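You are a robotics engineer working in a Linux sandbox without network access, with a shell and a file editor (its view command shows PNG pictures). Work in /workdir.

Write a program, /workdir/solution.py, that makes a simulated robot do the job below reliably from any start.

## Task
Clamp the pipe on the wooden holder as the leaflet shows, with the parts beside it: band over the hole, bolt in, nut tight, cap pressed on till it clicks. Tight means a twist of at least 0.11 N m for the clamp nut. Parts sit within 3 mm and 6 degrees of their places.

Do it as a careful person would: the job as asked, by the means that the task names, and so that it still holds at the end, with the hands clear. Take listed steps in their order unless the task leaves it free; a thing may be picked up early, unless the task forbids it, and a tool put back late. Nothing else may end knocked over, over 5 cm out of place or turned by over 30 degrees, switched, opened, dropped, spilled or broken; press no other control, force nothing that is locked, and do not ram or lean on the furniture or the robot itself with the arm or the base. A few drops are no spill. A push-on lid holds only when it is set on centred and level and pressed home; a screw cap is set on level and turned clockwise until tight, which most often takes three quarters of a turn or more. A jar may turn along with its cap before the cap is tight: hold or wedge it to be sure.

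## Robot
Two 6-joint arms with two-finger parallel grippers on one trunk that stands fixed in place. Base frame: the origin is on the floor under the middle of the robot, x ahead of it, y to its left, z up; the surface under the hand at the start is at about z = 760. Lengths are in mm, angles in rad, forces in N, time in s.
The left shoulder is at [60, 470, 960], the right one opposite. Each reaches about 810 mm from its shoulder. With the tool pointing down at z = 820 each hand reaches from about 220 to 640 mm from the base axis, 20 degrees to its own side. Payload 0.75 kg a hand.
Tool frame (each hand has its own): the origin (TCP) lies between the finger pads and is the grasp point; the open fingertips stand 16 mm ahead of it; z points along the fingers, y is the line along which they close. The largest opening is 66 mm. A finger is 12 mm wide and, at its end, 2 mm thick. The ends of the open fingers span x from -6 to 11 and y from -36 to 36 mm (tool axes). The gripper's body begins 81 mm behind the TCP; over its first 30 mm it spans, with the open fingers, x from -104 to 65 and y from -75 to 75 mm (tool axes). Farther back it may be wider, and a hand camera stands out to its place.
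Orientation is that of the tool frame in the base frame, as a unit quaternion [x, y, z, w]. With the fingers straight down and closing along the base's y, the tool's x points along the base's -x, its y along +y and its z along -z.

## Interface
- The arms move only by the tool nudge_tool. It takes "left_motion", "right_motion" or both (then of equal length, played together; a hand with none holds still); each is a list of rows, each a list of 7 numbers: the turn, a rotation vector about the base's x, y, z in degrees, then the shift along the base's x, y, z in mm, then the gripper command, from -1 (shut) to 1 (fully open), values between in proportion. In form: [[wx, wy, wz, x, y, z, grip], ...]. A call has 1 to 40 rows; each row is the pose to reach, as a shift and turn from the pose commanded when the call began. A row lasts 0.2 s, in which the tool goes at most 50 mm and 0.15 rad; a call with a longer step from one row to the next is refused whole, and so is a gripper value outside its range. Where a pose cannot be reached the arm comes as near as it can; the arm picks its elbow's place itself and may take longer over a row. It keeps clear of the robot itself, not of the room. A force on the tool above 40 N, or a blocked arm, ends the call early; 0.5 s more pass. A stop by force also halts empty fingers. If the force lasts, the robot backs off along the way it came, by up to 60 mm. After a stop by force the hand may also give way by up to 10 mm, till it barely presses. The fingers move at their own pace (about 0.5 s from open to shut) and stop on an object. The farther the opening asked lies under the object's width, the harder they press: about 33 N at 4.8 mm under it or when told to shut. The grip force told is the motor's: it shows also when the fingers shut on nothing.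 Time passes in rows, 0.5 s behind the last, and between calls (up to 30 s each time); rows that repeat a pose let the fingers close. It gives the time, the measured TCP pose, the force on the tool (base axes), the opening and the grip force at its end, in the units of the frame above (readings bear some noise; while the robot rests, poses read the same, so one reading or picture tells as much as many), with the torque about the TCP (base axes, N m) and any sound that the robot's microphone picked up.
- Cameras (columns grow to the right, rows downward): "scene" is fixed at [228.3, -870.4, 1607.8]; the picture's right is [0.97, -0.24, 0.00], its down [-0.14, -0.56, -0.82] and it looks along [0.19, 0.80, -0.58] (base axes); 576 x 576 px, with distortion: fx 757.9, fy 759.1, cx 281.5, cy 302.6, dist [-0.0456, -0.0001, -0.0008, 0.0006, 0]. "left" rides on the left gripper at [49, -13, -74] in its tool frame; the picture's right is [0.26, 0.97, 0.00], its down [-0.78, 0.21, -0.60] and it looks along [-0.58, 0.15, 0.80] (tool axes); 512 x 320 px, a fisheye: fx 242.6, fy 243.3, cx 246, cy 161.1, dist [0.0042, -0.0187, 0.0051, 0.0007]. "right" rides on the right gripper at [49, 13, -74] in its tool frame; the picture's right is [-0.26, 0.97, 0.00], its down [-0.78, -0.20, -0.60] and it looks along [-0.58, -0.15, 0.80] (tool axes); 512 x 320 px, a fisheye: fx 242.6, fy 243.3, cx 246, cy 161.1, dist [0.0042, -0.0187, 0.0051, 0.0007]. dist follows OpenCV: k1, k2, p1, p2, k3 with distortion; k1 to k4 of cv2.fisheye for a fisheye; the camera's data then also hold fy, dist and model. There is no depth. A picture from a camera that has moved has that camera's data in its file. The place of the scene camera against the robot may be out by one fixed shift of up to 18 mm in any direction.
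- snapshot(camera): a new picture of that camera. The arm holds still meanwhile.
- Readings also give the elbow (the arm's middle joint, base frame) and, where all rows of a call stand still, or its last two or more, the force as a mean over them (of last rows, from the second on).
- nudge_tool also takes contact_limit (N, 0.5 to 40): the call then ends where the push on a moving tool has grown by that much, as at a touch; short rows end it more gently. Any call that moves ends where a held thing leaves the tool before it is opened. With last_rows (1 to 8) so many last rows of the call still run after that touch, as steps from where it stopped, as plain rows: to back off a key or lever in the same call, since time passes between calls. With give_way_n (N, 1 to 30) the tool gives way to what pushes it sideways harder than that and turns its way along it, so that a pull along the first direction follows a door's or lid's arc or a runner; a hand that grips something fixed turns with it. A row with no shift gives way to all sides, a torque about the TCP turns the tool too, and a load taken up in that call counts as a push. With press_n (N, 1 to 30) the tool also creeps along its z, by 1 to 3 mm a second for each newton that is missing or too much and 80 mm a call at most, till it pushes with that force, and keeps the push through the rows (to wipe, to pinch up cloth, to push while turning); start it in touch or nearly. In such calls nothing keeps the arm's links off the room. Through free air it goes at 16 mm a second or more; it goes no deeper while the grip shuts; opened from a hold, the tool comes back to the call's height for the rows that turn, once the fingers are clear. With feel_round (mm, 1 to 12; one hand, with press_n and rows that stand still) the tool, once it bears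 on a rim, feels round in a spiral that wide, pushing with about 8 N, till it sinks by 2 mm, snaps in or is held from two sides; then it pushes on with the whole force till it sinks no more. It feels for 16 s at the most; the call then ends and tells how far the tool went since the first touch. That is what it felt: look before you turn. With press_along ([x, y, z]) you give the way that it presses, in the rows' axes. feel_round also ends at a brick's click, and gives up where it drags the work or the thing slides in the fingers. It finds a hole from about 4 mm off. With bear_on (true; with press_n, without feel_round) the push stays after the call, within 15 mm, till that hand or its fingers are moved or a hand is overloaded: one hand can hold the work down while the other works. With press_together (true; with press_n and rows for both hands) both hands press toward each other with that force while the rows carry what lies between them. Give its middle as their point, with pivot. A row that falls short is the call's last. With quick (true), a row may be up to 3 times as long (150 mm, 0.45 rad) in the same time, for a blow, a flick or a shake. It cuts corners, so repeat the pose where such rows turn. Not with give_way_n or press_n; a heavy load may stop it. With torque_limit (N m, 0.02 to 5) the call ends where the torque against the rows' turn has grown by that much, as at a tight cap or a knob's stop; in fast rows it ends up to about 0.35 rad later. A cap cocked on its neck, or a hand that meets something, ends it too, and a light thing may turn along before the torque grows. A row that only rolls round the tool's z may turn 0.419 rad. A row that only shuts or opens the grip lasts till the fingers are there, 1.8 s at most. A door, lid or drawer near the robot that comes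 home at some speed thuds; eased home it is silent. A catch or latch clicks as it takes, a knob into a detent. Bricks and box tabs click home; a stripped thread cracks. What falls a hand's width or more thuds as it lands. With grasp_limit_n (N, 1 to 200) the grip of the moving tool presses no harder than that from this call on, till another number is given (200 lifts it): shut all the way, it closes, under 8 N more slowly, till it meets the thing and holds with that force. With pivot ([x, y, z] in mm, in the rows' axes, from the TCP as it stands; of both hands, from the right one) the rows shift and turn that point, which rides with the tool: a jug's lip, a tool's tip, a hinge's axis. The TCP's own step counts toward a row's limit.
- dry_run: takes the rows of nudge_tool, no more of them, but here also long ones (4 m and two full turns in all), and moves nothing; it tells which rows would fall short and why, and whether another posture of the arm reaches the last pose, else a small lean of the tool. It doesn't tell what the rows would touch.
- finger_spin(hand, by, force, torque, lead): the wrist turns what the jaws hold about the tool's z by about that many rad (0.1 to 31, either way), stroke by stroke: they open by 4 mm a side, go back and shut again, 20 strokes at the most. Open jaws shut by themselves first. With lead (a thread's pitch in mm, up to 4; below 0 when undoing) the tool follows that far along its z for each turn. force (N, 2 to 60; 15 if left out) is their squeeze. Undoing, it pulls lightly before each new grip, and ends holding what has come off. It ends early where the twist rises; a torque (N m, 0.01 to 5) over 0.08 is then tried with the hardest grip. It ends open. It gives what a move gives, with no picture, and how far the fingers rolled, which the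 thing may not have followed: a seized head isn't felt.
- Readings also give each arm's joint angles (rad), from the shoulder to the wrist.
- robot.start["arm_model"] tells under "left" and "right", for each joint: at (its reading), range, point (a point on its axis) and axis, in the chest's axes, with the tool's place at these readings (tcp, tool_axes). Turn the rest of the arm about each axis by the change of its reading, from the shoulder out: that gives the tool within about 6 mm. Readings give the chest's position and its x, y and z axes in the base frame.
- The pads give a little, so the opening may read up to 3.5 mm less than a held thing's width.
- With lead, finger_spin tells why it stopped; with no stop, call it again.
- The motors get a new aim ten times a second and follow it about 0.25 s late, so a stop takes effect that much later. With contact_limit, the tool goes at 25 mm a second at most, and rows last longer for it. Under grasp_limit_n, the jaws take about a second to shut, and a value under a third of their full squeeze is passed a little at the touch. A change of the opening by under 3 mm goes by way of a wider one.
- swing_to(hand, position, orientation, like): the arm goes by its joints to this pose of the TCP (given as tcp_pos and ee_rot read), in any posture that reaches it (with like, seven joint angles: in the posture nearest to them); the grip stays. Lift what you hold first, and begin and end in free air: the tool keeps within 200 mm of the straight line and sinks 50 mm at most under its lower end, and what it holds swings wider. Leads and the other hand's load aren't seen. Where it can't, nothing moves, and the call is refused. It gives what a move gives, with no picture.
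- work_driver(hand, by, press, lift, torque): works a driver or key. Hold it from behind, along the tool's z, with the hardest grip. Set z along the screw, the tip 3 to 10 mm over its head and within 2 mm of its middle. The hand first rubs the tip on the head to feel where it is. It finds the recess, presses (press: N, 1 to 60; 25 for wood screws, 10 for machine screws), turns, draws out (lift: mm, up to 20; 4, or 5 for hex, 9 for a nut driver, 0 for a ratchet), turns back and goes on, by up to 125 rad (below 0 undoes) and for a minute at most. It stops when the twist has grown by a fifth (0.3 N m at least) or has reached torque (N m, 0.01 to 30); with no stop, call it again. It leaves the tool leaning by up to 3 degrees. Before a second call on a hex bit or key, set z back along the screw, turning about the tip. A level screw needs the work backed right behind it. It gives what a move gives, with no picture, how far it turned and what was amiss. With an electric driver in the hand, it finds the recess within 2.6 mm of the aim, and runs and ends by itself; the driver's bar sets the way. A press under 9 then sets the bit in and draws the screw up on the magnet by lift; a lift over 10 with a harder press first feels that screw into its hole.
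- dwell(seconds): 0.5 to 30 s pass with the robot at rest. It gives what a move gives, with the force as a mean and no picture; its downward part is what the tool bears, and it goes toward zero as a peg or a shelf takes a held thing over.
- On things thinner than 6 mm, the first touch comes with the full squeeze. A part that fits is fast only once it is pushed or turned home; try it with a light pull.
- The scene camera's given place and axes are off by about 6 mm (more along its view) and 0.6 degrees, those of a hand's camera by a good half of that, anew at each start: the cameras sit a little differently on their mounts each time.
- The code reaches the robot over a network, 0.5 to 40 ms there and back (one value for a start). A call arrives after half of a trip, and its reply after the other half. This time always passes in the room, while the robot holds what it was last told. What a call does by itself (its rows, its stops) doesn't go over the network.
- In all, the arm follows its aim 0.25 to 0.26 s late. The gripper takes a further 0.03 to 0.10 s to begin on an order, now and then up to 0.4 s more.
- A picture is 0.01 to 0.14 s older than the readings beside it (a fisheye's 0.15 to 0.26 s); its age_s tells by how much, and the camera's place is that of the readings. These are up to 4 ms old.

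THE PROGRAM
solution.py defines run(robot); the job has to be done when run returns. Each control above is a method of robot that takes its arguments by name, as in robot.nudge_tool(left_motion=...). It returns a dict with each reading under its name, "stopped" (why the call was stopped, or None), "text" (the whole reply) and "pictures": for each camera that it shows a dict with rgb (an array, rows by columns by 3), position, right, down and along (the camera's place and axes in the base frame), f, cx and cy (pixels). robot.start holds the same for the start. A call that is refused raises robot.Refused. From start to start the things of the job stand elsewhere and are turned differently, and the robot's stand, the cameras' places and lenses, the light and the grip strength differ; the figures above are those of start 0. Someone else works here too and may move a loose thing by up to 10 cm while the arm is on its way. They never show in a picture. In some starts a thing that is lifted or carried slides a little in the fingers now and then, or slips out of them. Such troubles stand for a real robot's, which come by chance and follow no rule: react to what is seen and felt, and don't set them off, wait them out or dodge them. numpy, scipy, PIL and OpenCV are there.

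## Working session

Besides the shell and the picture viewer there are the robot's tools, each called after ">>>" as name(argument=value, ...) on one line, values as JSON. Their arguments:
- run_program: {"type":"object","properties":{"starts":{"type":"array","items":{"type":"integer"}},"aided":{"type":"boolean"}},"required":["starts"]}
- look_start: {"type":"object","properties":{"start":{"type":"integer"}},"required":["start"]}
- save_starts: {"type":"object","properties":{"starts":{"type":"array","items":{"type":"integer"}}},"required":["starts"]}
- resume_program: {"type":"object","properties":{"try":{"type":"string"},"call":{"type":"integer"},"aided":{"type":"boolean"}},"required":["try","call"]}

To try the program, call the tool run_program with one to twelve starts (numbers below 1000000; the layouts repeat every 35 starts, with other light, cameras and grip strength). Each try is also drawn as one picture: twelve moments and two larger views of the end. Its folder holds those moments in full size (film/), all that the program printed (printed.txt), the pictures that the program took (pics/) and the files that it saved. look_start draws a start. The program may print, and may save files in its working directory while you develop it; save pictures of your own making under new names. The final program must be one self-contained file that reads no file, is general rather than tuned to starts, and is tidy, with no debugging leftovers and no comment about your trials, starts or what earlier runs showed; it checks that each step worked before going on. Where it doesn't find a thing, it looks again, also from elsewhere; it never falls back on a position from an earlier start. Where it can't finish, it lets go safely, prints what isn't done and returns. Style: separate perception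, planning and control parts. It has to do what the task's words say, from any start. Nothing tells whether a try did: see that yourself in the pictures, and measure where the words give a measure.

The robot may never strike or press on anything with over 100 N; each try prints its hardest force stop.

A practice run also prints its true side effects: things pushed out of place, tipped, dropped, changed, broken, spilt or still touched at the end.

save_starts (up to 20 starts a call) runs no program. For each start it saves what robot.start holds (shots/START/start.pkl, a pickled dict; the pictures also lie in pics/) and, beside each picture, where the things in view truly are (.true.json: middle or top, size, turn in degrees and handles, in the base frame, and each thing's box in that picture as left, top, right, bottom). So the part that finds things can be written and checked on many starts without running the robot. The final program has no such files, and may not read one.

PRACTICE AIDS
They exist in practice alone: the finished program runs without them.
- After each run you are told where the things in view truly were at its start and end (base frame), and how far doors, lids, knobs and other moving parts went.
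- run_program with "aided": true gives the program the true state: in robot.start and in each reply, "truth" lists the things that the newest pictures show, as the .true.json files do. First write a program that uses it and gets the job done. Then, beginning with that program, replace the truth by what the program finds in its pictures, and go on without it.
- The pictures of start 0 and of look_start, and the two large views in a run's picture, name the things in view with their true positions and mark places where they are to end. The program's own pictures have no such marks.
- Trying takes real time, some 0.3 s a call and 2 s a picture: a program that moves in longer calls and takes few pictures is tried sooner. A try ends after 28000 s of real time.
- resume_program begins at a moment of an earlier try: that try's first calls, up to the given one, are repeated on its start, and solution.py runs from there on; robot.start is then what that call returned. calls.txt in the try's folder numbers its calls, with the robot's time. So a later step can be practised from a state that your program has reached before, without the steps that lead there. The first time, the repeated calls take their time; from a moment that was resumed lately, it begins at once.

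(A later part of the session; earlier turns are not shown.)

```bash
cd /workdir; ls; wc -l src/*.py hooks.py x7.py
```

```text
__pycache__
build.py
dev.py
holder_true.json
hooks.py
lib0.py
mont.py
pics
runs
shots
show.py
solution.py
src
start0
tmp
vis0.py
x1.py
x2.py
x3.py
x4.py
x5.py
x6.py
x7.py
  102 src/a_geometry.py
  377 src/b_fit.py
  122 src/c_models.py
   61 src/d_kinematics.py
  100 src/e_belief.py
   67 src/f_eyes.py
  142 src/h_plan.py
  145 src/i_grasp.py
  153 src/k_control.py
  116 src/m_handling.py
   83 hooks.py
  134 x7.py
 1602 total
```

```bash
cd /workdir; cat src/a_geometry.py src/b_fit.py
```

```text
"""Clamp the pipe on the wooden holder: band over the hole, bolt in, nut tight, cap on.

The program has five parts: geometry, perception, planning, control and the job itself.
Lengths are in mm and angles in rad unless a name says degrees; poses are 4 x 4 matrices.
"""
import itertools

import cv2
import numpy as np
from scipy.spatial import ConvexHull
from scipy.spatial.transform import Rotation

# ======================================================================================
# Geometry
# ======================================================================================

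X, Y, Z = np.eye(3)
DEG = np.pi / 180


def unit(v):
    v = np.asarray(v, float)
    return v / (np.linalg.norm(v, axis=-1, keepdims=True) + 1e-12)


def turn(rotvec):
    return cv2.Rodrigues(np.asarray(rotvec, float))[0]


def rotvec_of(rot):
    return Rotation.from_matrix(rot).as_rotvec()


def pose(pos=(0, 0, 0), rot=None):
    t = np.eye(4)
    t[:3, 3] = pos
    if rot is not None:
        t[:3, :3] = rot
    return t


def spin(axis, angle):
    return pose(rot=turn(np.asarray(axis, float) * angle))


def inverse(t):
    return pose(-t[:3, :3].T @ t[:3, 3], t[:3, :3].T)


def apply(t, points):
    return np.asarray(points, float) @ t[:3, :3].T + t[:3, 3]


def twist_pose(d):
    """The pose of a small motion given as (shift, rotation vector)."""
    return pose(d[:3], turn(d[3:]))


def twist_of(t):
    return np.r_[t[:3, 3], rotvec_of(t[:3, :3])]


def skew(v):
    return np.array([[0, -v[2], v[1]], [v[2], 0, -v[0]], [-v[1], v[0], 0]])


def adjoint(t):
    """Carries a small motion from the frame t into the frame that t is given in."""
    rot = t[:3, :3]
    return np.block([[rot, skew(t[:3, 3]) @ rot], [np.zeros((3, 3)), rot]])


def spread(shift, degrees):
    """Covariance of a pose from its standard deviations in mm and degrees."""
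    return np.diag(np.r_[np.ones(3) * shift, np.ones(3) * degrees * DEG] ** 2)


def carried(t, cov):
    a = adjoint(t)
    return a @ cov @ a.T


def wrap(angle, period=2 * np.pi):
    return (angle + period / 2) % period - period / 2


def yaw_of(t):
    return np.arctan2(t[1, 0] - t[0, 1], t[0, 0] + t[1, 1])


def frame_along(axis):
    """A rotation whose z is the given axis."""
    z = unit(axis)
    x = unit(np.cross(Y if abs(z[1]) < 0.9 else -Z, z))
    return np.array([x, np.cross(z, x), z]).T


def slerp(a, b, s):
    """The pose at the share s of the straight way from a to b."""
    rot = turn(s * rotvec_of(b[:3, :3] @ a[:3, :3].T)) @ a[:3, :3]
    return pose(a[:3, 3] + s * (b[:3, 3] - a[:3, 3]), rot)


# ======================================================================================
# Perception: solids, pictures, and the fit of a solid's edges to a picture
# ======================================================================================

PLAIN, PALE, DARK = 0, 1, 2   # an edge's inner side: anything, greyer than wood, darker


def along_line(a, b, step):
    n = max(1, int(round(np.linalg.norm(b - a) / step)))
    return a + np.outer((np.arange(n) + 0.5) / n, b - a), np.tile(unit(b - a), (n, 1))


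class Hull:
    """A convex solid round some points, which only hides other things."""

    weight = 0

    def __init__(self, points):
        planes = np.unique(ConvexHull(points).equations.round(4), axis=0)
        self.normals, self.offsets = planes[:, :3], -planes[:, 3]

    def hides(self, points, eye, margin):
        start = points @ self.normals.T - self.offsets - margin
        rate = (eye - points) @ self.normals.T
        at = -start / np.where(np.abs(rate) < 1e-9, 1e-9, rate)
        enter = np.where(rate < 0, at, 0).max(1)
        leave = np.where(rate >= 0, at, 1).min(1)
        return np.maximum(enter, 0) < np.minimum(leave, 1)


class Prism(Hull):
    """A convex outline in x, y drawn out from z0 to z1, and set at a pose."""

    def __init__(self, outline, z0, z1, at=None, kind=PLAIN, step=4.0, weight=1.0, skip=()):
        self.at = np.eye(4) if at is None else at
        self.kind, self.weight = kind, weight
        outline = np.asarray(outline, float)
        n = len(outline)
        low, high = (apply(self.at, np.c_[outline, np.full(n, z)]) for z in (z0, z1))
        up = self.at[:3, 2]
        sides = unit(np.cross(np.roll(low, -1, 0) - low, up))
        self.normals = np.vstack([sides, -up, up])
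        self.offsets = np.einsum('ij,ij->i', self.normals, np.vstack([low, low[0], high[0]]))
        self.lines = []
        for i in range(n):
            j = (i + 1) % n
            for a, b, faces in ((low[i], low[j], (i, n)), (high[i], high[j], (i, n + 1)),
                                (low[j], high[j], (i, j))):
                if not set(faces) & set(skip):
                    self.lines.append((along_line(a, b, step), faces))

    def edges(self, eye):
        facing = self.normals @ eye > self.offsets
        for (points, tangents), (f, g) in self.lines:
            if facing[f] or facing[g]:
                outward = np.tile(unit(self.normals[f] + self.normals[g]), (len(points), 1))
                outline = facing[f] != facing[g]
                yield points, tangents, outward, self.kind if outline else PLAIN, \
                    self.weight * (1.0 if outline else 0.6)


def box(x, y, z, **style):
    return Prism([(x[0], y[0]), (x[1], y[0]), (x[1], y[1]), (x[0], y[1])], *z, **style)


class Cylinder:
    """A round solid along the z of a pose; rims tells which of its two ends show as edges."""

    def __init__(self, radius, z0, z1, at=None, kind=PLAIN, step=4.0, weight=1.0,
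                 rims=(True, True), sides=True):
        self.at = np.eye(4) if at is None else at
        self.radius, self.ends, self.rims, self.sides = radius, (z0, z1), rims, sides
        self.kind, self.step, self.weight = kind, step, weight

    def edges(self, eye):
        rot, r = self.at[:3, :3], self.radius
        e = apply(inverse(self.at), eye)
        towards, far = np.arctan2(e[1], e[0]), np.hypot(e[0], e[1])
        half = np.arccos(min(1.0, r / far))
        if self.sides and far > r:
            for a in (towards - half, towards + half):
                out = np.array([np.cos(a), np.sin(a), 0])
                points, tangents = along_line(r * out + self.ends[0] * Z,
                                              r * out + self.ends[1] * Z, self.step)
                yield apply(self.at, points), tangents @ rot.T, \
                    np.tile(rot @ out, (len(points), 1)), self.kind, self.weight
        a = np.linspace(0, 2 * np.pi, max(12, int(2 * np.pi * r / self.step)), endpoint=False)
        out = np.c_[np.cos(a), np.sin(a), 0 * a]
        near = np.abs(wrap(a - towards)) < half
        for z, sign, shown in zip(self.ends, (-1, 1), self.rims):
            facing = sign * (e[2] - z) > 0
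            groups = ((~near, True), (near, False)) if facing else ((near, True),)
            for chosen, outline in groups if shown else ():
                o = out[chosen]
                yield apply(self.at, r * o + z * Z), np.cross(Z, o) @ rot.T, \
                    unit(o + sign * Z) @ rot.T, self.kind if outline else PLAIN, \
                    self.weight * (1.0 if outline else 0.6)

    def hides(self, points, eye, margin):
        back = inverse(self.at)
        p = apply(back, points)
        d = apply(back, eye) - p
        a = (d[:, :2] ** 2).sum(1) + 1e-9
        b = (p[:, :2] * d[:, :2]).sum(1)
        root = b * b - a * ((p[:, :2] ** 2).sum(1) - (self.radius + margin) ** 2)
        s = np.sqrt(np.maximum(root, 0))
        dz = np.where(np.abs(d[:, 2]) < 1e-9, 1e-9, d[:, 2])
        t0, t1 = (self.ends[0] - margin - p[:, 2]) / dz, (self.ends[1] + margin - p[:, 2]) / dz
        enter = np.maximum.reduce([(-b - s) / a, np.minimum(t0, t1), 0 * a])
        leave = np.minimum.reduce([(-b + s) / a, np.maximum(t0, t1), 1 + 0 * a])
        return (root > 0) & (enter < leave)


class Stroke:
    """Edges that hide nothing: lines through corners, with the inner side on their left."""

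    def __init__(self, corners, normal, kind=PLAIN, step=2.0, weight=1.0):
        corners, self.normal = np.asarray(corners, float), np.asarray(normal, float)
        parts = [along_line(a, b, step) for a, b in zip(corners, corners[1:])]
        self.points, self.tangents = (np.vstack(p) for p in zip(*parts))
        self.kind, self.weight = kind, weight

    def edges(self, eye):
        yield self.points, self.tangents, np.cross(self.tangents, self.normal), \
            self.kind, self.weight

    def hides(self, points, eye, margin):
        return np.zeros(len(points), bool)


class Edges:
    """The edge points of some solids that an eye sees; others are (pose, solids) in the way."""

    def __init__(self, solids, eye, others=()):
        found = [e for s in solids if s.weight for e in s.edges(eye) if len(e[0])]
        self.points, self.tangents, self.outward = (
            np.vstack([e[i] for e in found]) for i in range(3))
        self.kinds, self.weights = (
            np.concatenate([np.full(len(e[0]), e[i]) for e in found]) for i in (3, 4))
        hidden = np.zeros(len(self.points), bool)
        for solid in solids:
            hidden |= solid.hides(self.points, eye, -0.25)
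        for at, things in others:
            back = inverse(at)
            points, other_eye = apply(back, self.points), apply(back, eye)
            for solid in things:
                hidden |= solid.hides(points, other_eye, -0.8)
        self.keep(~hidden)

    def keep(self, chosen):
        for name in ('points', 'tangents', 'outward', 'kinds', 'weights'):
            setattr(self, name, getattr(self, name)[chosen])


class Picture:
    """A camera's picture with its lens, its colour features and the pixels that can be used."""

    DIRECTIONS = 16

    def __init__(self, data):
        self.rgb = np.asarray(data['rgb'])
        self.focal = np.array([data['f'], data.get('fy', data['f'])])
        self.centre = np.array([data['cx'], data['cy']])
        self.dist = np.asarray(data.get('dist', np.zeros(5)), float)
        self.fisheye = data.get('model') == 'fisheye'
        axes = np.array([data['right'], data['down'], data['along']], float).T
        self.told = pose(data['position'], Rotation.from_matrix(axes).as_matrix())
        smooth = cv2.GaussianBlur(self.rgb.astype(np.float32), (0, 0), 0.6)
        r, g, b = cv2.split(smooth)
        self.light = np.sqrt((r + g + b) / 765 + 0.01)
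        self.grey = (b - (r + g) / 2) / (b + (r + g) / 2 + 30)
        self.features = cv2.merge([self.light, 1.3 * self.grey, (r - g) / (r + g + 30)])
        rows, cols = np.indices(r.shape)
        self.usable = np.ones(r.shape, np.uint8)
        if self.fisheye:
            self.usable[np.hypot(cols - self.centre[0], rows - self.centre[1]) > 256] = 0
        self.usable[[0, 1, -2, -1]] = 0
        self.usable[:, [0, 1, -2, -1]] = 0
        self._maps = {}

    def project(self, p):
        k = self.dist
        if self.fisheye:
            r = np.hypot(p[..., 0], p[..., 1]) + 1e-9
            t = np.arctan2(r, p[..., 2])
            s = t * t
            scale = t * (1 + s * (k[0] + s * (k[1] + s * (k[2] + s * k[3])))) / r
        else:
            depth = np.maximum(p[..., 2], 1e-3)
            s = np.minimum((p[..., 0] ** 2 + p[..., 1] ** 2) / depth ** 2, 1.0)
            scale = (1 + s * (k[0] + s * k[1])) / depth
        return self.centre + self.focal * p[..., :2] * scale[..., None]

    def rays(self, pixels):
        m = (np.asarray(pixels, float) - self.centre) / self.focal
        d = np.linalg.norm(m, axis=-1, keepdims=True) + 1e-12
        t, k = d, self.dist
        for _ in range(6):
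            s = t * t
            t = d / (1 + s * (k[0] + s * (k[1] + self.fisheye * s * (k[2] + s * k[3]))))
        angle = t if self.fisheye else np.arctan(t)
        return np.concatenate([np.sin(angle) * m / d, np.cos(angle)], -1)

    def index(self, pixels):
        h, w = self.usable.shape
        return np.clip(pixels[..., 1] + 0.5, 0, h - 1).astype(np.int32), \
            np.clip(pixels[..., 0] + 0.5, 0, w - 1).astype(np.int32)

    def shows(self, pixels):
        return self.usable[self.index(pixels)] > 0

    def sample(self, image, pixels):
        grid = np.atleast_3d(pixels.astype(np.float32).T).T if pixels.ndim < 3 else \
            pixels.astype(np.float32)
        found = cv2.remap(image, grid.reshape(-1, pixels.shape[-2], 2), None, cv2.INTER_LINEAR,
                          borderMode=cv2.BORDER_REPLICATE)
        return found.reshape(pixels.shape[:-1] + image.shape[2:])

    def edge_maps(self, kind, reach):
        """How much each pixel looks like an edge of this kind, for each outward direction."""
        if (kind, reach) in self._maps:
            return self._maps[kind, reach]
        maps = np.empty((self.DIRECTIONS,) + self.usable.shape, np.uint8)
        if reach:
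            square = np.ones((2 * reach + 1,) * 2, np.uint8)
            for i, m in enumerate(self.edge_maps(kind, 0)):
                maps[i] = cv2.blur(cv2.dilate(m, square), (reach // 2 * 2 + 3,) * 2)
        else:
            gx, gy = ([cv2.Sobel(f, -1, *d, scale=0.25) for f in cv2.split(self.features)]
                      for d in ((1, 0), (0, 1)))
            xx, xy, yy = (sum(p * q for p, q in zip(u, v)) for u, v in ((gx, gx), (gx, gy), (gy, gy)))
            half = self.DIRECTIONS // 2
            ways = [(float(np.cos(a)), float(np.sin(a))) for a in np.arange(half) * np.pi / half]
            sizes = [cv2.sqrt(np.abs(c * c * xx + 2 * c * s * xy + s * s * yy)) for c, s in ways]
            for i, (c, s) in enumerate(ways):
                light, grey = c * gx[0] + s * gy[0], c * gx[1] + s * gy[1]
                across = 0.9 * sizes[(i + half // 2) % half]
                for j, sign in ((i, 1), (i + half, -1)):
                    g = np.maximum(contrast(sizes[i], sign * light, sign * grey, kind) - across, 0)
                    maps[j] = cv2.divide(g, g + 0.06, scale=255, dtype=cv2.CV_8U) * self.usable
        self._maps[kind, reach] = maps
        return maps


def contrast(size, lighter, greyer, kind):
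    """How well a change of the features from inside to outside suits an edge's kind."""
    if kind == PALE:
        return np.maximum(0.6 * size - 0.9 * greyer, 0)
    if kind == DARK:
        return size * (lighter > 0)
    return size


class Fit:
    """Where a thing stands in a camera's frame, and how well the picture bears that out."""

    def __init__(self, at, info, pull, support, count):
        self.at, self.info, self.pull = at, info, pull
        self.support, self.count = support, count


def linearise(picture, edges, at):
    """Pixels, outward pixel normals, and how the pixels move with the thing's own motion."""
    rot = at[:3, :3]
    p = apply(at, edges.points)
    pixels = picture.project(p)
    by_shift = np.stack([(picture.project(p + 0.05 * axis) - pixels) / 0.05 for axis in rot.T], -1)
    by_turn = np.cross(edges.points[:, None], by_shift)
    tangent = np.einsum('nij,nj->ni', by_shift, edges.tangents)
    normals = unit(tangent[:, ::-1] * (1, -1))
    outward = np.einsum('nij,nj,ni->n', by_shift, edges.outward, normals)
    return pixels, normals * np.where(outward < 0, -1, 1)[:, None], \
        np.concatenate([by_shift, by_turn], -1)


def edge_scores(picture, edges, pixels, normals, reach):
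    """The mean edge response for each of many placings of the same edge points."""
    bins = np.round(np.arctan2(normals[..., 1], normals[..., 0]) / (2 * np.pi)
                    * picture.DIRECTIONS).astype(int) % picture.DIRECTIONS
    rows, cols = picture.index(pixels)
    flat = rows * picture.usable.shape[1] + cols
    response = np.zeros(flat.shape, np.float32)
    for kind in np.unique(edges.kinds):
        i = edges.kinds == kind
        response[:, i] = picture.edge_maps(kind, reach).take(
            flat[:, i] + bins[i] * picture.usable.size)
    response[picture.usable.take(flat) == 0] = 50 + 6 * reach
    return response @ edges.weights / edges.weights.sum() / 255


def search(picture, solids, at, cov, others=(), tries=2500, keep=3):
    """The few (score, pose) within the given uncertainty that best suit the picture's edges."""
    edges = Edges(solids, inverse(at)[:3, 3], others)
    if len(edges.points) < 4:
        return [(0.0, at)]
    rng = np.random.default_rng(0)
    edges.keep(rng.permutation(len(edges.points))[:160])
    pixels, normals, motion = linearise(picture, edges, at)
    root = np.linalg.cholesky(cov + 1e-12 * np.eye(6))
    motion = (motion @ root).reshape(-1, 6)
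    size = np.sqrt((motion ** 2).sum() / len(pixels))
    guesses = 1.2 * rng.standard_normal((tries, 6))
    guesses[0] = 0
    _, gains, axes = np.linalg.svd(motion / np.sqrt(len(pixels)), full_matrices=False)
    for reach in [r for r in (6, 3) if r < size / 2] + [1, 1]:
        moved = np.float32(pixels + (guesses @ motion.T).reshape(len(guesses), -1, 2))
        scores = edge_scores(picture, edges, moved, normals, reach) - 0.004 * (guesses ** 2).sum(1)
        order = np.argsort(-scores)[:40]
        best = guesses[order]
        width = np.minimum(0.5, 0.6 * reach / gains)
        guesses = np.vstack([best, np.repeat(best, 30, 0)
                             + (rng.standard_normal((1200, 6)) * width) @ axes])
    chosen = []
    for score, guess in zip(scores[order], best):
        if all(np.linalg.norm(gains * (axes @ (guess - c))) > 2.5 for _, c in chosen):
            chosen.append((score, guess))
    return [(score, at @ twist_pose(root @ c)) for score, c in chosen[:keep]]


def edge_candidates(picture, edges, pixels, normals, reach):
    """Offsets along each normal at which the picture has an edge, and their strengths."""
    steps = np.arange(-reach - 1, reach + 1.01, 0.5)
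    line = pixels[:, None] + steps[:, None] * normals[:, None]
    side = (normals[:, ::-1] * (1, -1))[:, None]
    profile = sum(picture.sample(picture.features, line + s * side) for s in (-1, 0, 1)) / 3
    change = profile[:, 3:] - profile[:, :-3]
    strength = np.zeros(change.shape[:2])
    for kind in np.unique(edges.kinds):
        c = change[edges.kinds == kind]
        strength[edges.kinds == kind] = contrast(np.linalg.norm(c, axis=-1), c[..., 0], c[..., 1], kind)
    before, here, after = strength[:, :-2], strength[:, 1:-1], strength[:, 2:]
    peak = (here >= before) & (here > after) & (here > 0.012)
    offsets = steps[2:-3] + 0.25 + 0.25 * (after - before) / np.maximum(
        2 * here - before - after, 1e-6) * peak
    return offsets, peak * here / (here + 0.05)


def refine(picture, solids, at, prior, cov, others=()):
    """Robust least squares of the edge offsets, starting from at and held by the prior."""
    weight_of_prior = np.linalg.inv(cov + 1e-12 * np.eye(6))
    fit = Fit(prior, np.zeros((6, 6)), np.zeros(6), 0.0, 0)
    for widths in ((2.5, 2.0, 1.5), (1.2, 1.0, 0.8), (0.7, 0.7, 0.7)):
        edges = Edges(solids, inverse(at)[:3, 3], others)
        edges.keep(picture.shows(picture.project(apply(at, edges.points))))
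        if len(edges.points) < 6:
            return fit
        pixels, normals, motion = linearise(picture, edges, at)
        rate = np.einsum('ni,nij->nj', normals, motion)
        offsets, strength = edge_candidates(picture, edges, pixels, normals, 5)
        away = twist_of(inverse(prior) @ at)
        step, each = np.zeros(6), np.arange(len(pixels))
        for width in widths:
            miss = offsets - (rate @ step)[:, None]
            belief = strength / (1 + (miss / (1.6 * width)) ** 2) ** 2
            best = belief.argmax(1)
            weights = belief[each, best] * edges.weights / 0.8
            info = rate.T @ (rate * weights[:, None])
            pull = rate.T @ (weights * offsets[each, best])
            step = np.linalg.solve(info + weight_of_prior, pull - weight_of_prior @ away)
        at = at @ twist_pose(step)
        support = belief[each, best] @ edges.weights / edges.weights.sum()
        fit = Fit(at, info, pull - info @ step, support, len(pixels))
    return fit


def locate(picture, solids, prior, cov, others=(), **how):
    """The best fit of the solids near a prior pose; cov is in the thing's own frame."""
    weight_of_prior = np.linalg.inv(cov + 1e-12 * np.eye(6))

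    def merit(fit):
        away = twist_of(inverse(prior) @ fit.at)
        return (fit.support - 0.2) * fit.count ** 0.5 - 0.03 * away @ weight_of_prior @ away

    return max((refine(picture, solids, at, prior, cov, others)
                for _, at in search(picture, solids, prior, cov, others, **how)), key=merit)
```

```bash
cd /workdir; cat src/c_models.py src/d_kinematics.py src/e_belief.py src/f_eyes.py
```

```text
# ======================================================================================
# Perception: the shapes of the fingers and of the things of the job
# ======================================================================================

TIP_Z, TIP_X = 16.3, 3.5   # the fingertips' end and their middle, in the tool frame


def finger_edges(gap):
    """The outline of both fingers as the hand's camera sees it, in the tool frame."""
    strokes = []
    for s in (-1, 1):
        def at(x, out, z):
            return x, s * (gap / 2 + out), z
        strokes += [Stroke([at(7.2, 0, TIP_Z), at(-0.2, 0, TIP_Z)], s * -Z, DARK, 1.0),
                    Stroke([at(-1.16, 0, TIP_Z), at(-24.5, 6.3, -50)], s * -X, DARK, 2.5),
                    Stroke([at(8.16, 2.75, TIP_Z), at(15.65, 17.84, -20)], s * X, DARK, 2.0)]
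    return strokes


def finger_pieces(gap):
    """The corners of the convex pieces of both fingers, in the tool frame."""
    blade = [(8.2, 0, TIP_Z), (8.2, 2.8, TIP_Z), (-1.2, 0, TIP_Z), (-1.2, 2.8, TIP_Z),
             (-28, 7.2, -60), (20, 6, -40), (19.8, 26.2, -40), (-10, 30, -60)]
    knuckle = [(12 + 13 * np.cos(a), out, -52 + 13 * np.sin(a))
               for a in np.arange(8) * np.pi / 4 for out in (6, 36)]
    root = [(x, out, z) for x, z in ((-27, -58), (18, -58), (18, -80), (-27, -80))
            for out in (7, 45)]
    return [np.add(corners, (0, gap / 2, 0)) * (1, side, 1)
            for side in (-1, 1) for corners in (blade, knuckle, root)]


def hand_solids(gap):
    """A hand as it stands in the other camera's way."""
    body = [((-32, 66), (-34, 34), (-115, -66)), ((-32, 32), (-75, 75), (-115, -78)),
            ((-104, 38), (-38, 38), (-235, -81))]
    return [Hull(corners) for corners in finger_pieces(gap)] + [box(*b, weight=0) for b in body]


def mask_fingers(picture, mount, gap):
    """Marks the pixels that the fingers cover as unusable."""
    covered = np.zeros_like(picture.usable)
    for corners in finger_pieces(gap):
        points = np.vstack([(s * corners[:, None] + (1 - s) * corners).reshape(-1, 3)
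                            for s in (0.25, 0.5)])
        pixels = picture.project(apply(inverse(mount), points))
        cv2.fillConvexPoly(covered, cv2.convexHull(np.round(pixels).astype(np.int32)), 1)
    disc = cv2.getStructuringElement(cv2.MORPH_ELLIPSE, (7, 7))
    picture.usable[cv2.dilate(covered, disc) > 0] = 0


# The holder's frame lies on the table under the hole: y runs along the pipe toward its fixed
# end, x away from the robot. The band's frame is the same, but lies on the pipe's axis.
TABLE_Z = 760.0
PIPE_Z, PIPE_END, PIPE_R, BLOCK_Z = 50.0, -79.2, 13.35, 37.0
ALONG_Y = spin(X, -np.pi / 2)
ON_PIPE = pose((0, 0, PIPE_Z))


def circle(x, y, z, radius, n=8):
    a = np.linspace(0, 2 * np.pi, n + 1)
    return np.c_[x + radius * np.cos(a), y + radius * np.sin(a), z + 0 * a]


def mark_on_pipe(radius, n):
    points = circle(0, 0, 0, radius, n)
    points[:, 2] = PIPE_Z + np.sqrt(13.75 ** 2 - points[:, 0] ** 2)
    return points


HOLDER = [
    Cylinder(13.6, PIPE_END, 70, ON_PIPE @ ALONG_Y, PALE, rims=(True, False)),
    Cylinder(13.6, 88, 120, ON_PIPE @ ALONG_Y, PALE, rims=(False, False)),
    Cylinder(13.6, 70, 150, ON_PIPE @ ALONG_Y, weight=0),
    box((-59.9, -20.8), (-28.1, 28.1), (17.5, BLOCK_Z), kind=PALE, step=3),
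    box((-62.1, 35.4), (-110.3, 150), (0, 17.5), step=7, weight=0.7),
    box((-28, 28), (70.2, 86.8), (17.5, 36.4), weight=0.7),
    box((-28, 28), (120.2, 136.8), (17.5, 36.4), weight=0.7),
    Stroke(mark_on_pipe(6.65, 16), Z, PLAIN, 3),
    Stroke(mark_on_pipe(1.75, 8), Z, DARK, 2),
    *(Stroke(circle(x, y, 18.2, 3.4), Z, PALE, 3) for x in (-53.2, 26.9) for y in (-101.4, 142)),
]


LUG_TIP, LUG_HALF, LUG_TOP, SLOT_END = -47.3, 14.6, 7.0, -27.8


def forked_lug(z0, z1, weight):
    style = dict(kind=PALE, step=2.5, weight=weight)
    prong = [(LUG_TIP, -LUG_HALF), (SLOT_END, -LUG_HALF), (SLOT_END, -5.2), (-43.2, -5.2),
             (LUG_TIP, -7.0)]
    return [Prism(prong, z0, z1, skip=(1,), **style),
            Prism([(x, -y) for x, y in prong[::-1]], z0, z1, skip=(2,), **style),
            box((SLOT_END, -14.5), (-LUG_HALF, LUG_HALF), (z0, z1), skip=(1, 3), **style),
            box((SLOT_END, -27), (-5.2, 5.2), (z0, z1), skip=(0, 1, 2), **style)]


BAND = [Cylinder(15.4, -38, 38, ALONG_Y, PALE, 3), *forked_lug(4.9, LUG_TOP, 1.0),
        *forked_lug(-LUG_TOP, -4.9, 0.7)]


def hexagon(across):
    a = (np.arange(6) + 0.5) * np.pi / 3
    return across / np.sqrt(3) * np.c_[np.cos(a), np.sin(a)]


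# The small parts stand on the origins of their frames.
CAP_R, CAP_H, NUT_H, BOLT_H = 16.5, 27.0, 8.3, 30.0
CAP = [Cylinder(CAP_R, 0, CAP_H - 2.3, None, PALE, 3)]
NUT = [Prism(hexagon(14.3), 0, NUT_H, None, PALE, 2), Stroke(circle(0, 0, NUT_H, 4.8, 16), Z, DARK)]
BOLT = [Cylinder(10, 2.5, 5, None, PALE, 2.5, sides=False),
        box((-4.8, 4.8), (-4.8, 4.8), (5, 10), step=2, weight=0.5),
        Cylinder(4.7, 10, BOLT_H, None, PALE, 2, rims=(False, True))]
SOCKET = [Cylinder(9.5, 0, 64, None, PLAIN, 3)]
SHAPES = {'holder': HOLDER, 'band': BAND, 'bolt': BOLT, 'nut': NUT, 'cap': CAP, 'socket': SOCKET}
BAND_AT_REST = pose((0, 0, 15.3)) @ spin(Y, -11 * DEG)   # on the table the lugs' tips rest too


def on_table(name, x, y, yaw):
    """The pose of a thing that rests on the table."""
    at = pose((x, y, TABLE_Z)) @ spin(Z, yaw)
    return at @ BAND_AT_REST if name == 'band' else at

# ======================================================================================
# Geometry of the arms
# ======================================================================================

SIDES = ('left', 'right')
SHOULDERS = {'left': np.array([60.0, 470, 960]), 'right': np.array([60.0, -470, 960])}
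UPPER_ARM, FOREARM, HAND = np.array([59.55, 0, 300]), 300.0, 199.7
STRAIGHTEST = 0.42   # the elbow is never told to go straighter
JOINT_LOW = np.array([-2.9, -1.7, 0.53, -2.2, 0.15, -2.95])
JOINT_HIGH = np.array([2.9, 1.195, 2.75, 2.2, 2.1, 2.95])
DOWN = np.diag([-1.0, 1.0, -1.0])


def other_side(side):
    return SIDES[1 - SIDES.index(side)]


def joints_of(side, reply):
    """The six joint angles of a reply, signed alike for both arms."""
    q = np.array(reply[side + '_joint angles'], float)[[0, 1, 3, 4, 5, 6]]
    return q * (-1, 1, 1, -1, 1, -1) if side == 'left' else q


def chain(side, q):
    """The tool's pose, the joints' places, and each joint's motion as (shift, turn) columns."""
    at, rot, places, axes = SHOULDERS[side], np.eye(3), [], []
    for angle, axis, link in zip(q, (Z, Y, Y, Z, Y, Z),
                                 (0 * Z, UPPER_ARM, FOREARM * Z, 0 * Z, 0 * Z, HAND * Z)):
        places.append(at)
        axes.append(rot @ axis)
        rot = rot @ turn(axis * angle)
        at = at + rot @ link
    return pose(at, rot), np.array(places), np.hstack([np.cross(places, axes), axes]).T


def forward(side, q):
    return chain(side, q)[0]


def solve(side, tools):
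    """Joint angles for one tool pose or a stack of them; beyond reach, the nearest."""
    tools = np.asarray(tools)
    rot = tools[..., :3, :3]
    x, y, z = np.moveaxis(tools[..., :3, 3] - HAND * rot[..., 2] - SHOULDERS[side], -1, 0)
    waist, out = np.arctan2(y, x), np.hypot(x, y)
    upper, skewed = np.linalg.norm(UPPER_ARM), np.arctan2(UPPER_ARM[0], UPPER_ARM[2])
    bend = np.arccos(np.clip((out ** 2 + z ** 2 - upper ** 2 - FOREARM ** 2)
                             / (2 * upper * FOREARM), -1, np.cos(STRAIGHTEST - skewed)))
    lean = np.arctan2(out, z) - np.arctan2(FOREARM * np.sin(bend), upper + FOREARM * np.cos(bend))
    c, s, cw, sw = np.cos(lean + bend), np.sin(lean + bend), np.cos(waist), np.sin(waist)
    forearm = np.array([[cw * c, sw * c, -s], [-sw, cw, 0 * c], [cw * s, sw * s, c]])
    m = np.moveaxis(forearm, (0, 1), (-2, -1)) @ rot
    return np.stack([waist, lean - skewed, bend + skewed, np.arctan2(m[..., 1, 2], m[..., 0, 2]),
                     np.arccos(np.clip(m[..., 2, 2], -1, 1)),
                     np.arctan2(m[..., 2, 1], -m[..., 2, 0])], -1)


def joint_room(q):
    """How far the nearest joint is from the end of its useful range; below 0 out of reach."""
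    return np.minimum(q - JOINT_LOW, JOINT_HIGH - q).min(-1)

# ======================================================================================
# Perception: one Kalman filter for the arms' hidden errors and the places of the things
# ======================================================================================

JOINT_OFFSETS = np.diag([20, 22, 25, 45, 30, 60.0]) ** 2 * 1e-6
WOBBLE = spread(0.9, 0.3)   # what joint offsets leave unexplained; it changes with the posture
MOUNT_ERROR = spread(2.8, 0.35)
FIT_ERROR = spread(0.15, 0.15)


class Belief:
    """A tree of frames: each tool hangs on its arm, and cameras and things on any frame."""

    def __init__(self):
        self.slots, self.parents, self.values, self.joints = {}, {}, {}, {}
        self.cov = np.zeros((0, 0))

    def add_arm(self, side, q, mount):
        self.joints[side] = q
        self.put(side + ' arm', None, np.zeros(6), JOINT_OFFSETS)
        self.put(side, side + ' arm', np.eye(4), WOBBLE)
        self.put(side + ' camera', side, mount, MOUNT_ERROR)

    def put(self, name, parent, value, cov):
        """Sets a frame anew, forgetting all that was known of it."""
        if name not in self.slots:
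            self.slots[name] = slice(len(self.cov), len(self.cov) + 6)
            self.cov = np.pad(self.cov, (0, 6))
        slot = self.slots[name]
        self.parents[name], self.values[name] = parent, value
        self.cov[slot], self.cov[:, slot] = 0, 0
        self.cov[slot, slot] = cov

    def loosen(self, name, cov):
        self.cov[self.slots[name], self.slots[name]] += cov

    def moved(self, side, q):
        way = np.linalg.norm(q - self.joints[side])
        self.joints[side] = q
        kept, slot = np.exp(-way / 1.2 - min(way, 0.02)), self.slots[side]
        self.values[side] = twist_pose(kept * twist_of(self.values[side]))
        self.cov[slot] *= kept
        self.cov[:, slot] *= kept
        self.loosen(side, (1 - kept ** 2) * WOBBLE)

    def _trace(self, name):
        """A frame's pose in the base frame, and how it moves with the filter's state."""
        if name is None:
            return np.eye(4), np.zeros((6, len(self.cov)))
        at, rate = self._trace(self.parents[name])
        if name.endswith(' arm'):
            side = name.split()[0]
            at, _, rate[:, self.slots[name]] = chain(side, self.joints[side] + self.values[name])
        else:
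            at = at @ self.values[name]
            rate[:, self.slots[name]] = adjoint(at)
        return at, rate

    def _relation(self, frame, name):
        (a, rate_a), (b, rate_b) = self._trace(frame), self._trace(name)
        return inverse(a) @ b, adjoint(inverse(b)) @ (rate_b - rate_a)

    def at(self, name, frame=None):
        return self._relation(frame, name)[0]

    def doubt(self, name, frame=None):
        """The covariance of a thing's pose against a frame, in the thing's own axes."""
        rate = self._relation(frame, name)[1]
        return rate @ self.cov @ rate.T

    def hang(self, name, parent):
        """From now on the thing moves with this parent."""
        at, rate = self._relation(parent, name)
        change = np.eye(len(self.cov))
        change[self.slots[name]] = rate
        self.cov = change @ self.cov @ change.T
        self.parents[name], self.values[name] = parent, at

    def learn(self, frame, name, at, info, pull=np.zeros(6)):
        """Takes in that the thing was found at this pose in the frame, with this information."""
        before, step = dict(self.values), np.zeros(len(self.cov))
        for _ in range(3):
            expected, rate = self._relation(frame, name)
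            shared = self.cov @ rate.T
            gain = shared @ np.linalg.inv(np.eye(6) + info @ (rate @ shared + FIT_ERROR))
            step = gain @ (pull + info @ (twist_of(inverse(expected) @ at) + rate @ step))
            for key, slot in self.slots.items():
                self.values[key] = before[key] + step[slot] if key.endswith(' arm') \
                    else before[key] @ twist_pose(step[slot])
        self.cov -= gain @ info @ shared.T
        self.cov = (self.cov + self.cov.T) / 2

    def joints_for(self, side, tools):
        """The joint readings at which the tool truly stands at these poses."""
        return solve(side, np.asarray(tools) @ inverse(self.values[side])) \
            - self.values[side + ' arm']

    def tool_at(self, side, q):
        return forward(side, q + self.values[side + ' arm']) @ self.values[side]

# ======================================================================================
# Perception: looking at things with the hands' cameras
# ======================================================================================


class Eyes:
    """Takes pictures and brings what they show into the belief."""

    def __init__(self, robot, belief, arms):
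        self.robot, self.belief, self.arms = robot, belief, arms

    def picture(self, side, data=None):
        """A picture of a hand's camera; open fingers in it show how the camera is mounted."""
        data = data or self.robot.snapshot(camera=side)['pictures'][side]
        picture, camera, gap = Picture(data), side + ' camera', self.arms[side].gap
        picture.side, picture.camera = side, camera
        if gap > 20 and not self.arms[side].holding:
            fit = locate(picture, finger_edges(gap), self.belief.at(side, camera),
                         self.belief.doubt(side, camera) + spread(0.3, 0.1), tries=600, keep=1)
            if fit.support > 0.5:
                self.belief.learn(camera, side, fit.at, 0.3 * fit.info, 0.3 * fit.pull)
        picture._maps.clear()
        mask_fingers(picture, self.belief.at(camera, side), gap)
        return picture

    def fit(self, picture, name, extra=0.0):
        belief, camera = self.belief, picture.camera
        others = [(belief.at(other, name), SHAPES[other]) for other in SHAPES
                  if other != name and other in belief.slots]
        hand = other_side(picture.side)
        others.append((belief.at(hand, name), hand_solids(self.arms[hand].gap)))
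        return locate(picture, SHAPES[name], belief.at(name, camera),
                      1.5 * belief.doubt(name, camera) + FIT_ERROR + extra, others)

    def see(self, picture, name, least=0.3):
        """Looks for a thing where it is believed to be; tells whether it was there."""
        fit = self.fit(picture, name)
        seen = fit.support > least and fit.count >= 20
        if seen:
            self.belief.learn(picture.camera, name, fit.at, fit.info, fit.pull)
        return seen

    def look(self, side, *names, least=0.25):
        """Takes a picture and tells which of the things it shows where they should be."""
        picture = self.picture(side)
        return [name for name in names if self.see(picture, name, least)]

    def find_holder(self, picture):
        """Searches the whole table for the holder."""
        back, found = inverse(self.belief.at(picture.camera)), []
        cov = np.diag([22, 22, 4, 1.5 * DEG, 1.5 * DEG, 5 * DEG]) ** 2
        for x in range(420, 601, 60):
            for y in range(-60, 321, 60):
                at = back @ pose((x, y, TABLE_Z))
                if picture.shows(picture.project(apply(at, [(0, 60, 50), (0, -60, 50)]))).any():
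                    found += search(picture, HOLDER, at, cov, keep=1)
        fits = [locate(picture, HOLDER, at, spread(4, 2))
                for _, at in sorted(found, key=lambda f: -f[0])[:3]]
        fit = max(fits, key=lambda f: (f.support - 0.2) * f.count ** 0.5, default=None)
        if fit is None or fit.support < 0.36 or fit.count < 80:
            return False
        seen = inverse(back) @ fit.at
        self.belief.put('holder', None, pose((*seen[:2, 3], TABLE_Z), turn(Z * yaw_of(seen))),
                        np.diag([100, 100, 0.3, 1e-4, 1e-4, 0.2]) ** 2)
        self.belief.learn(picture.camera, 'holder', fit.at, fit.info, fit.pull)
        return True
```

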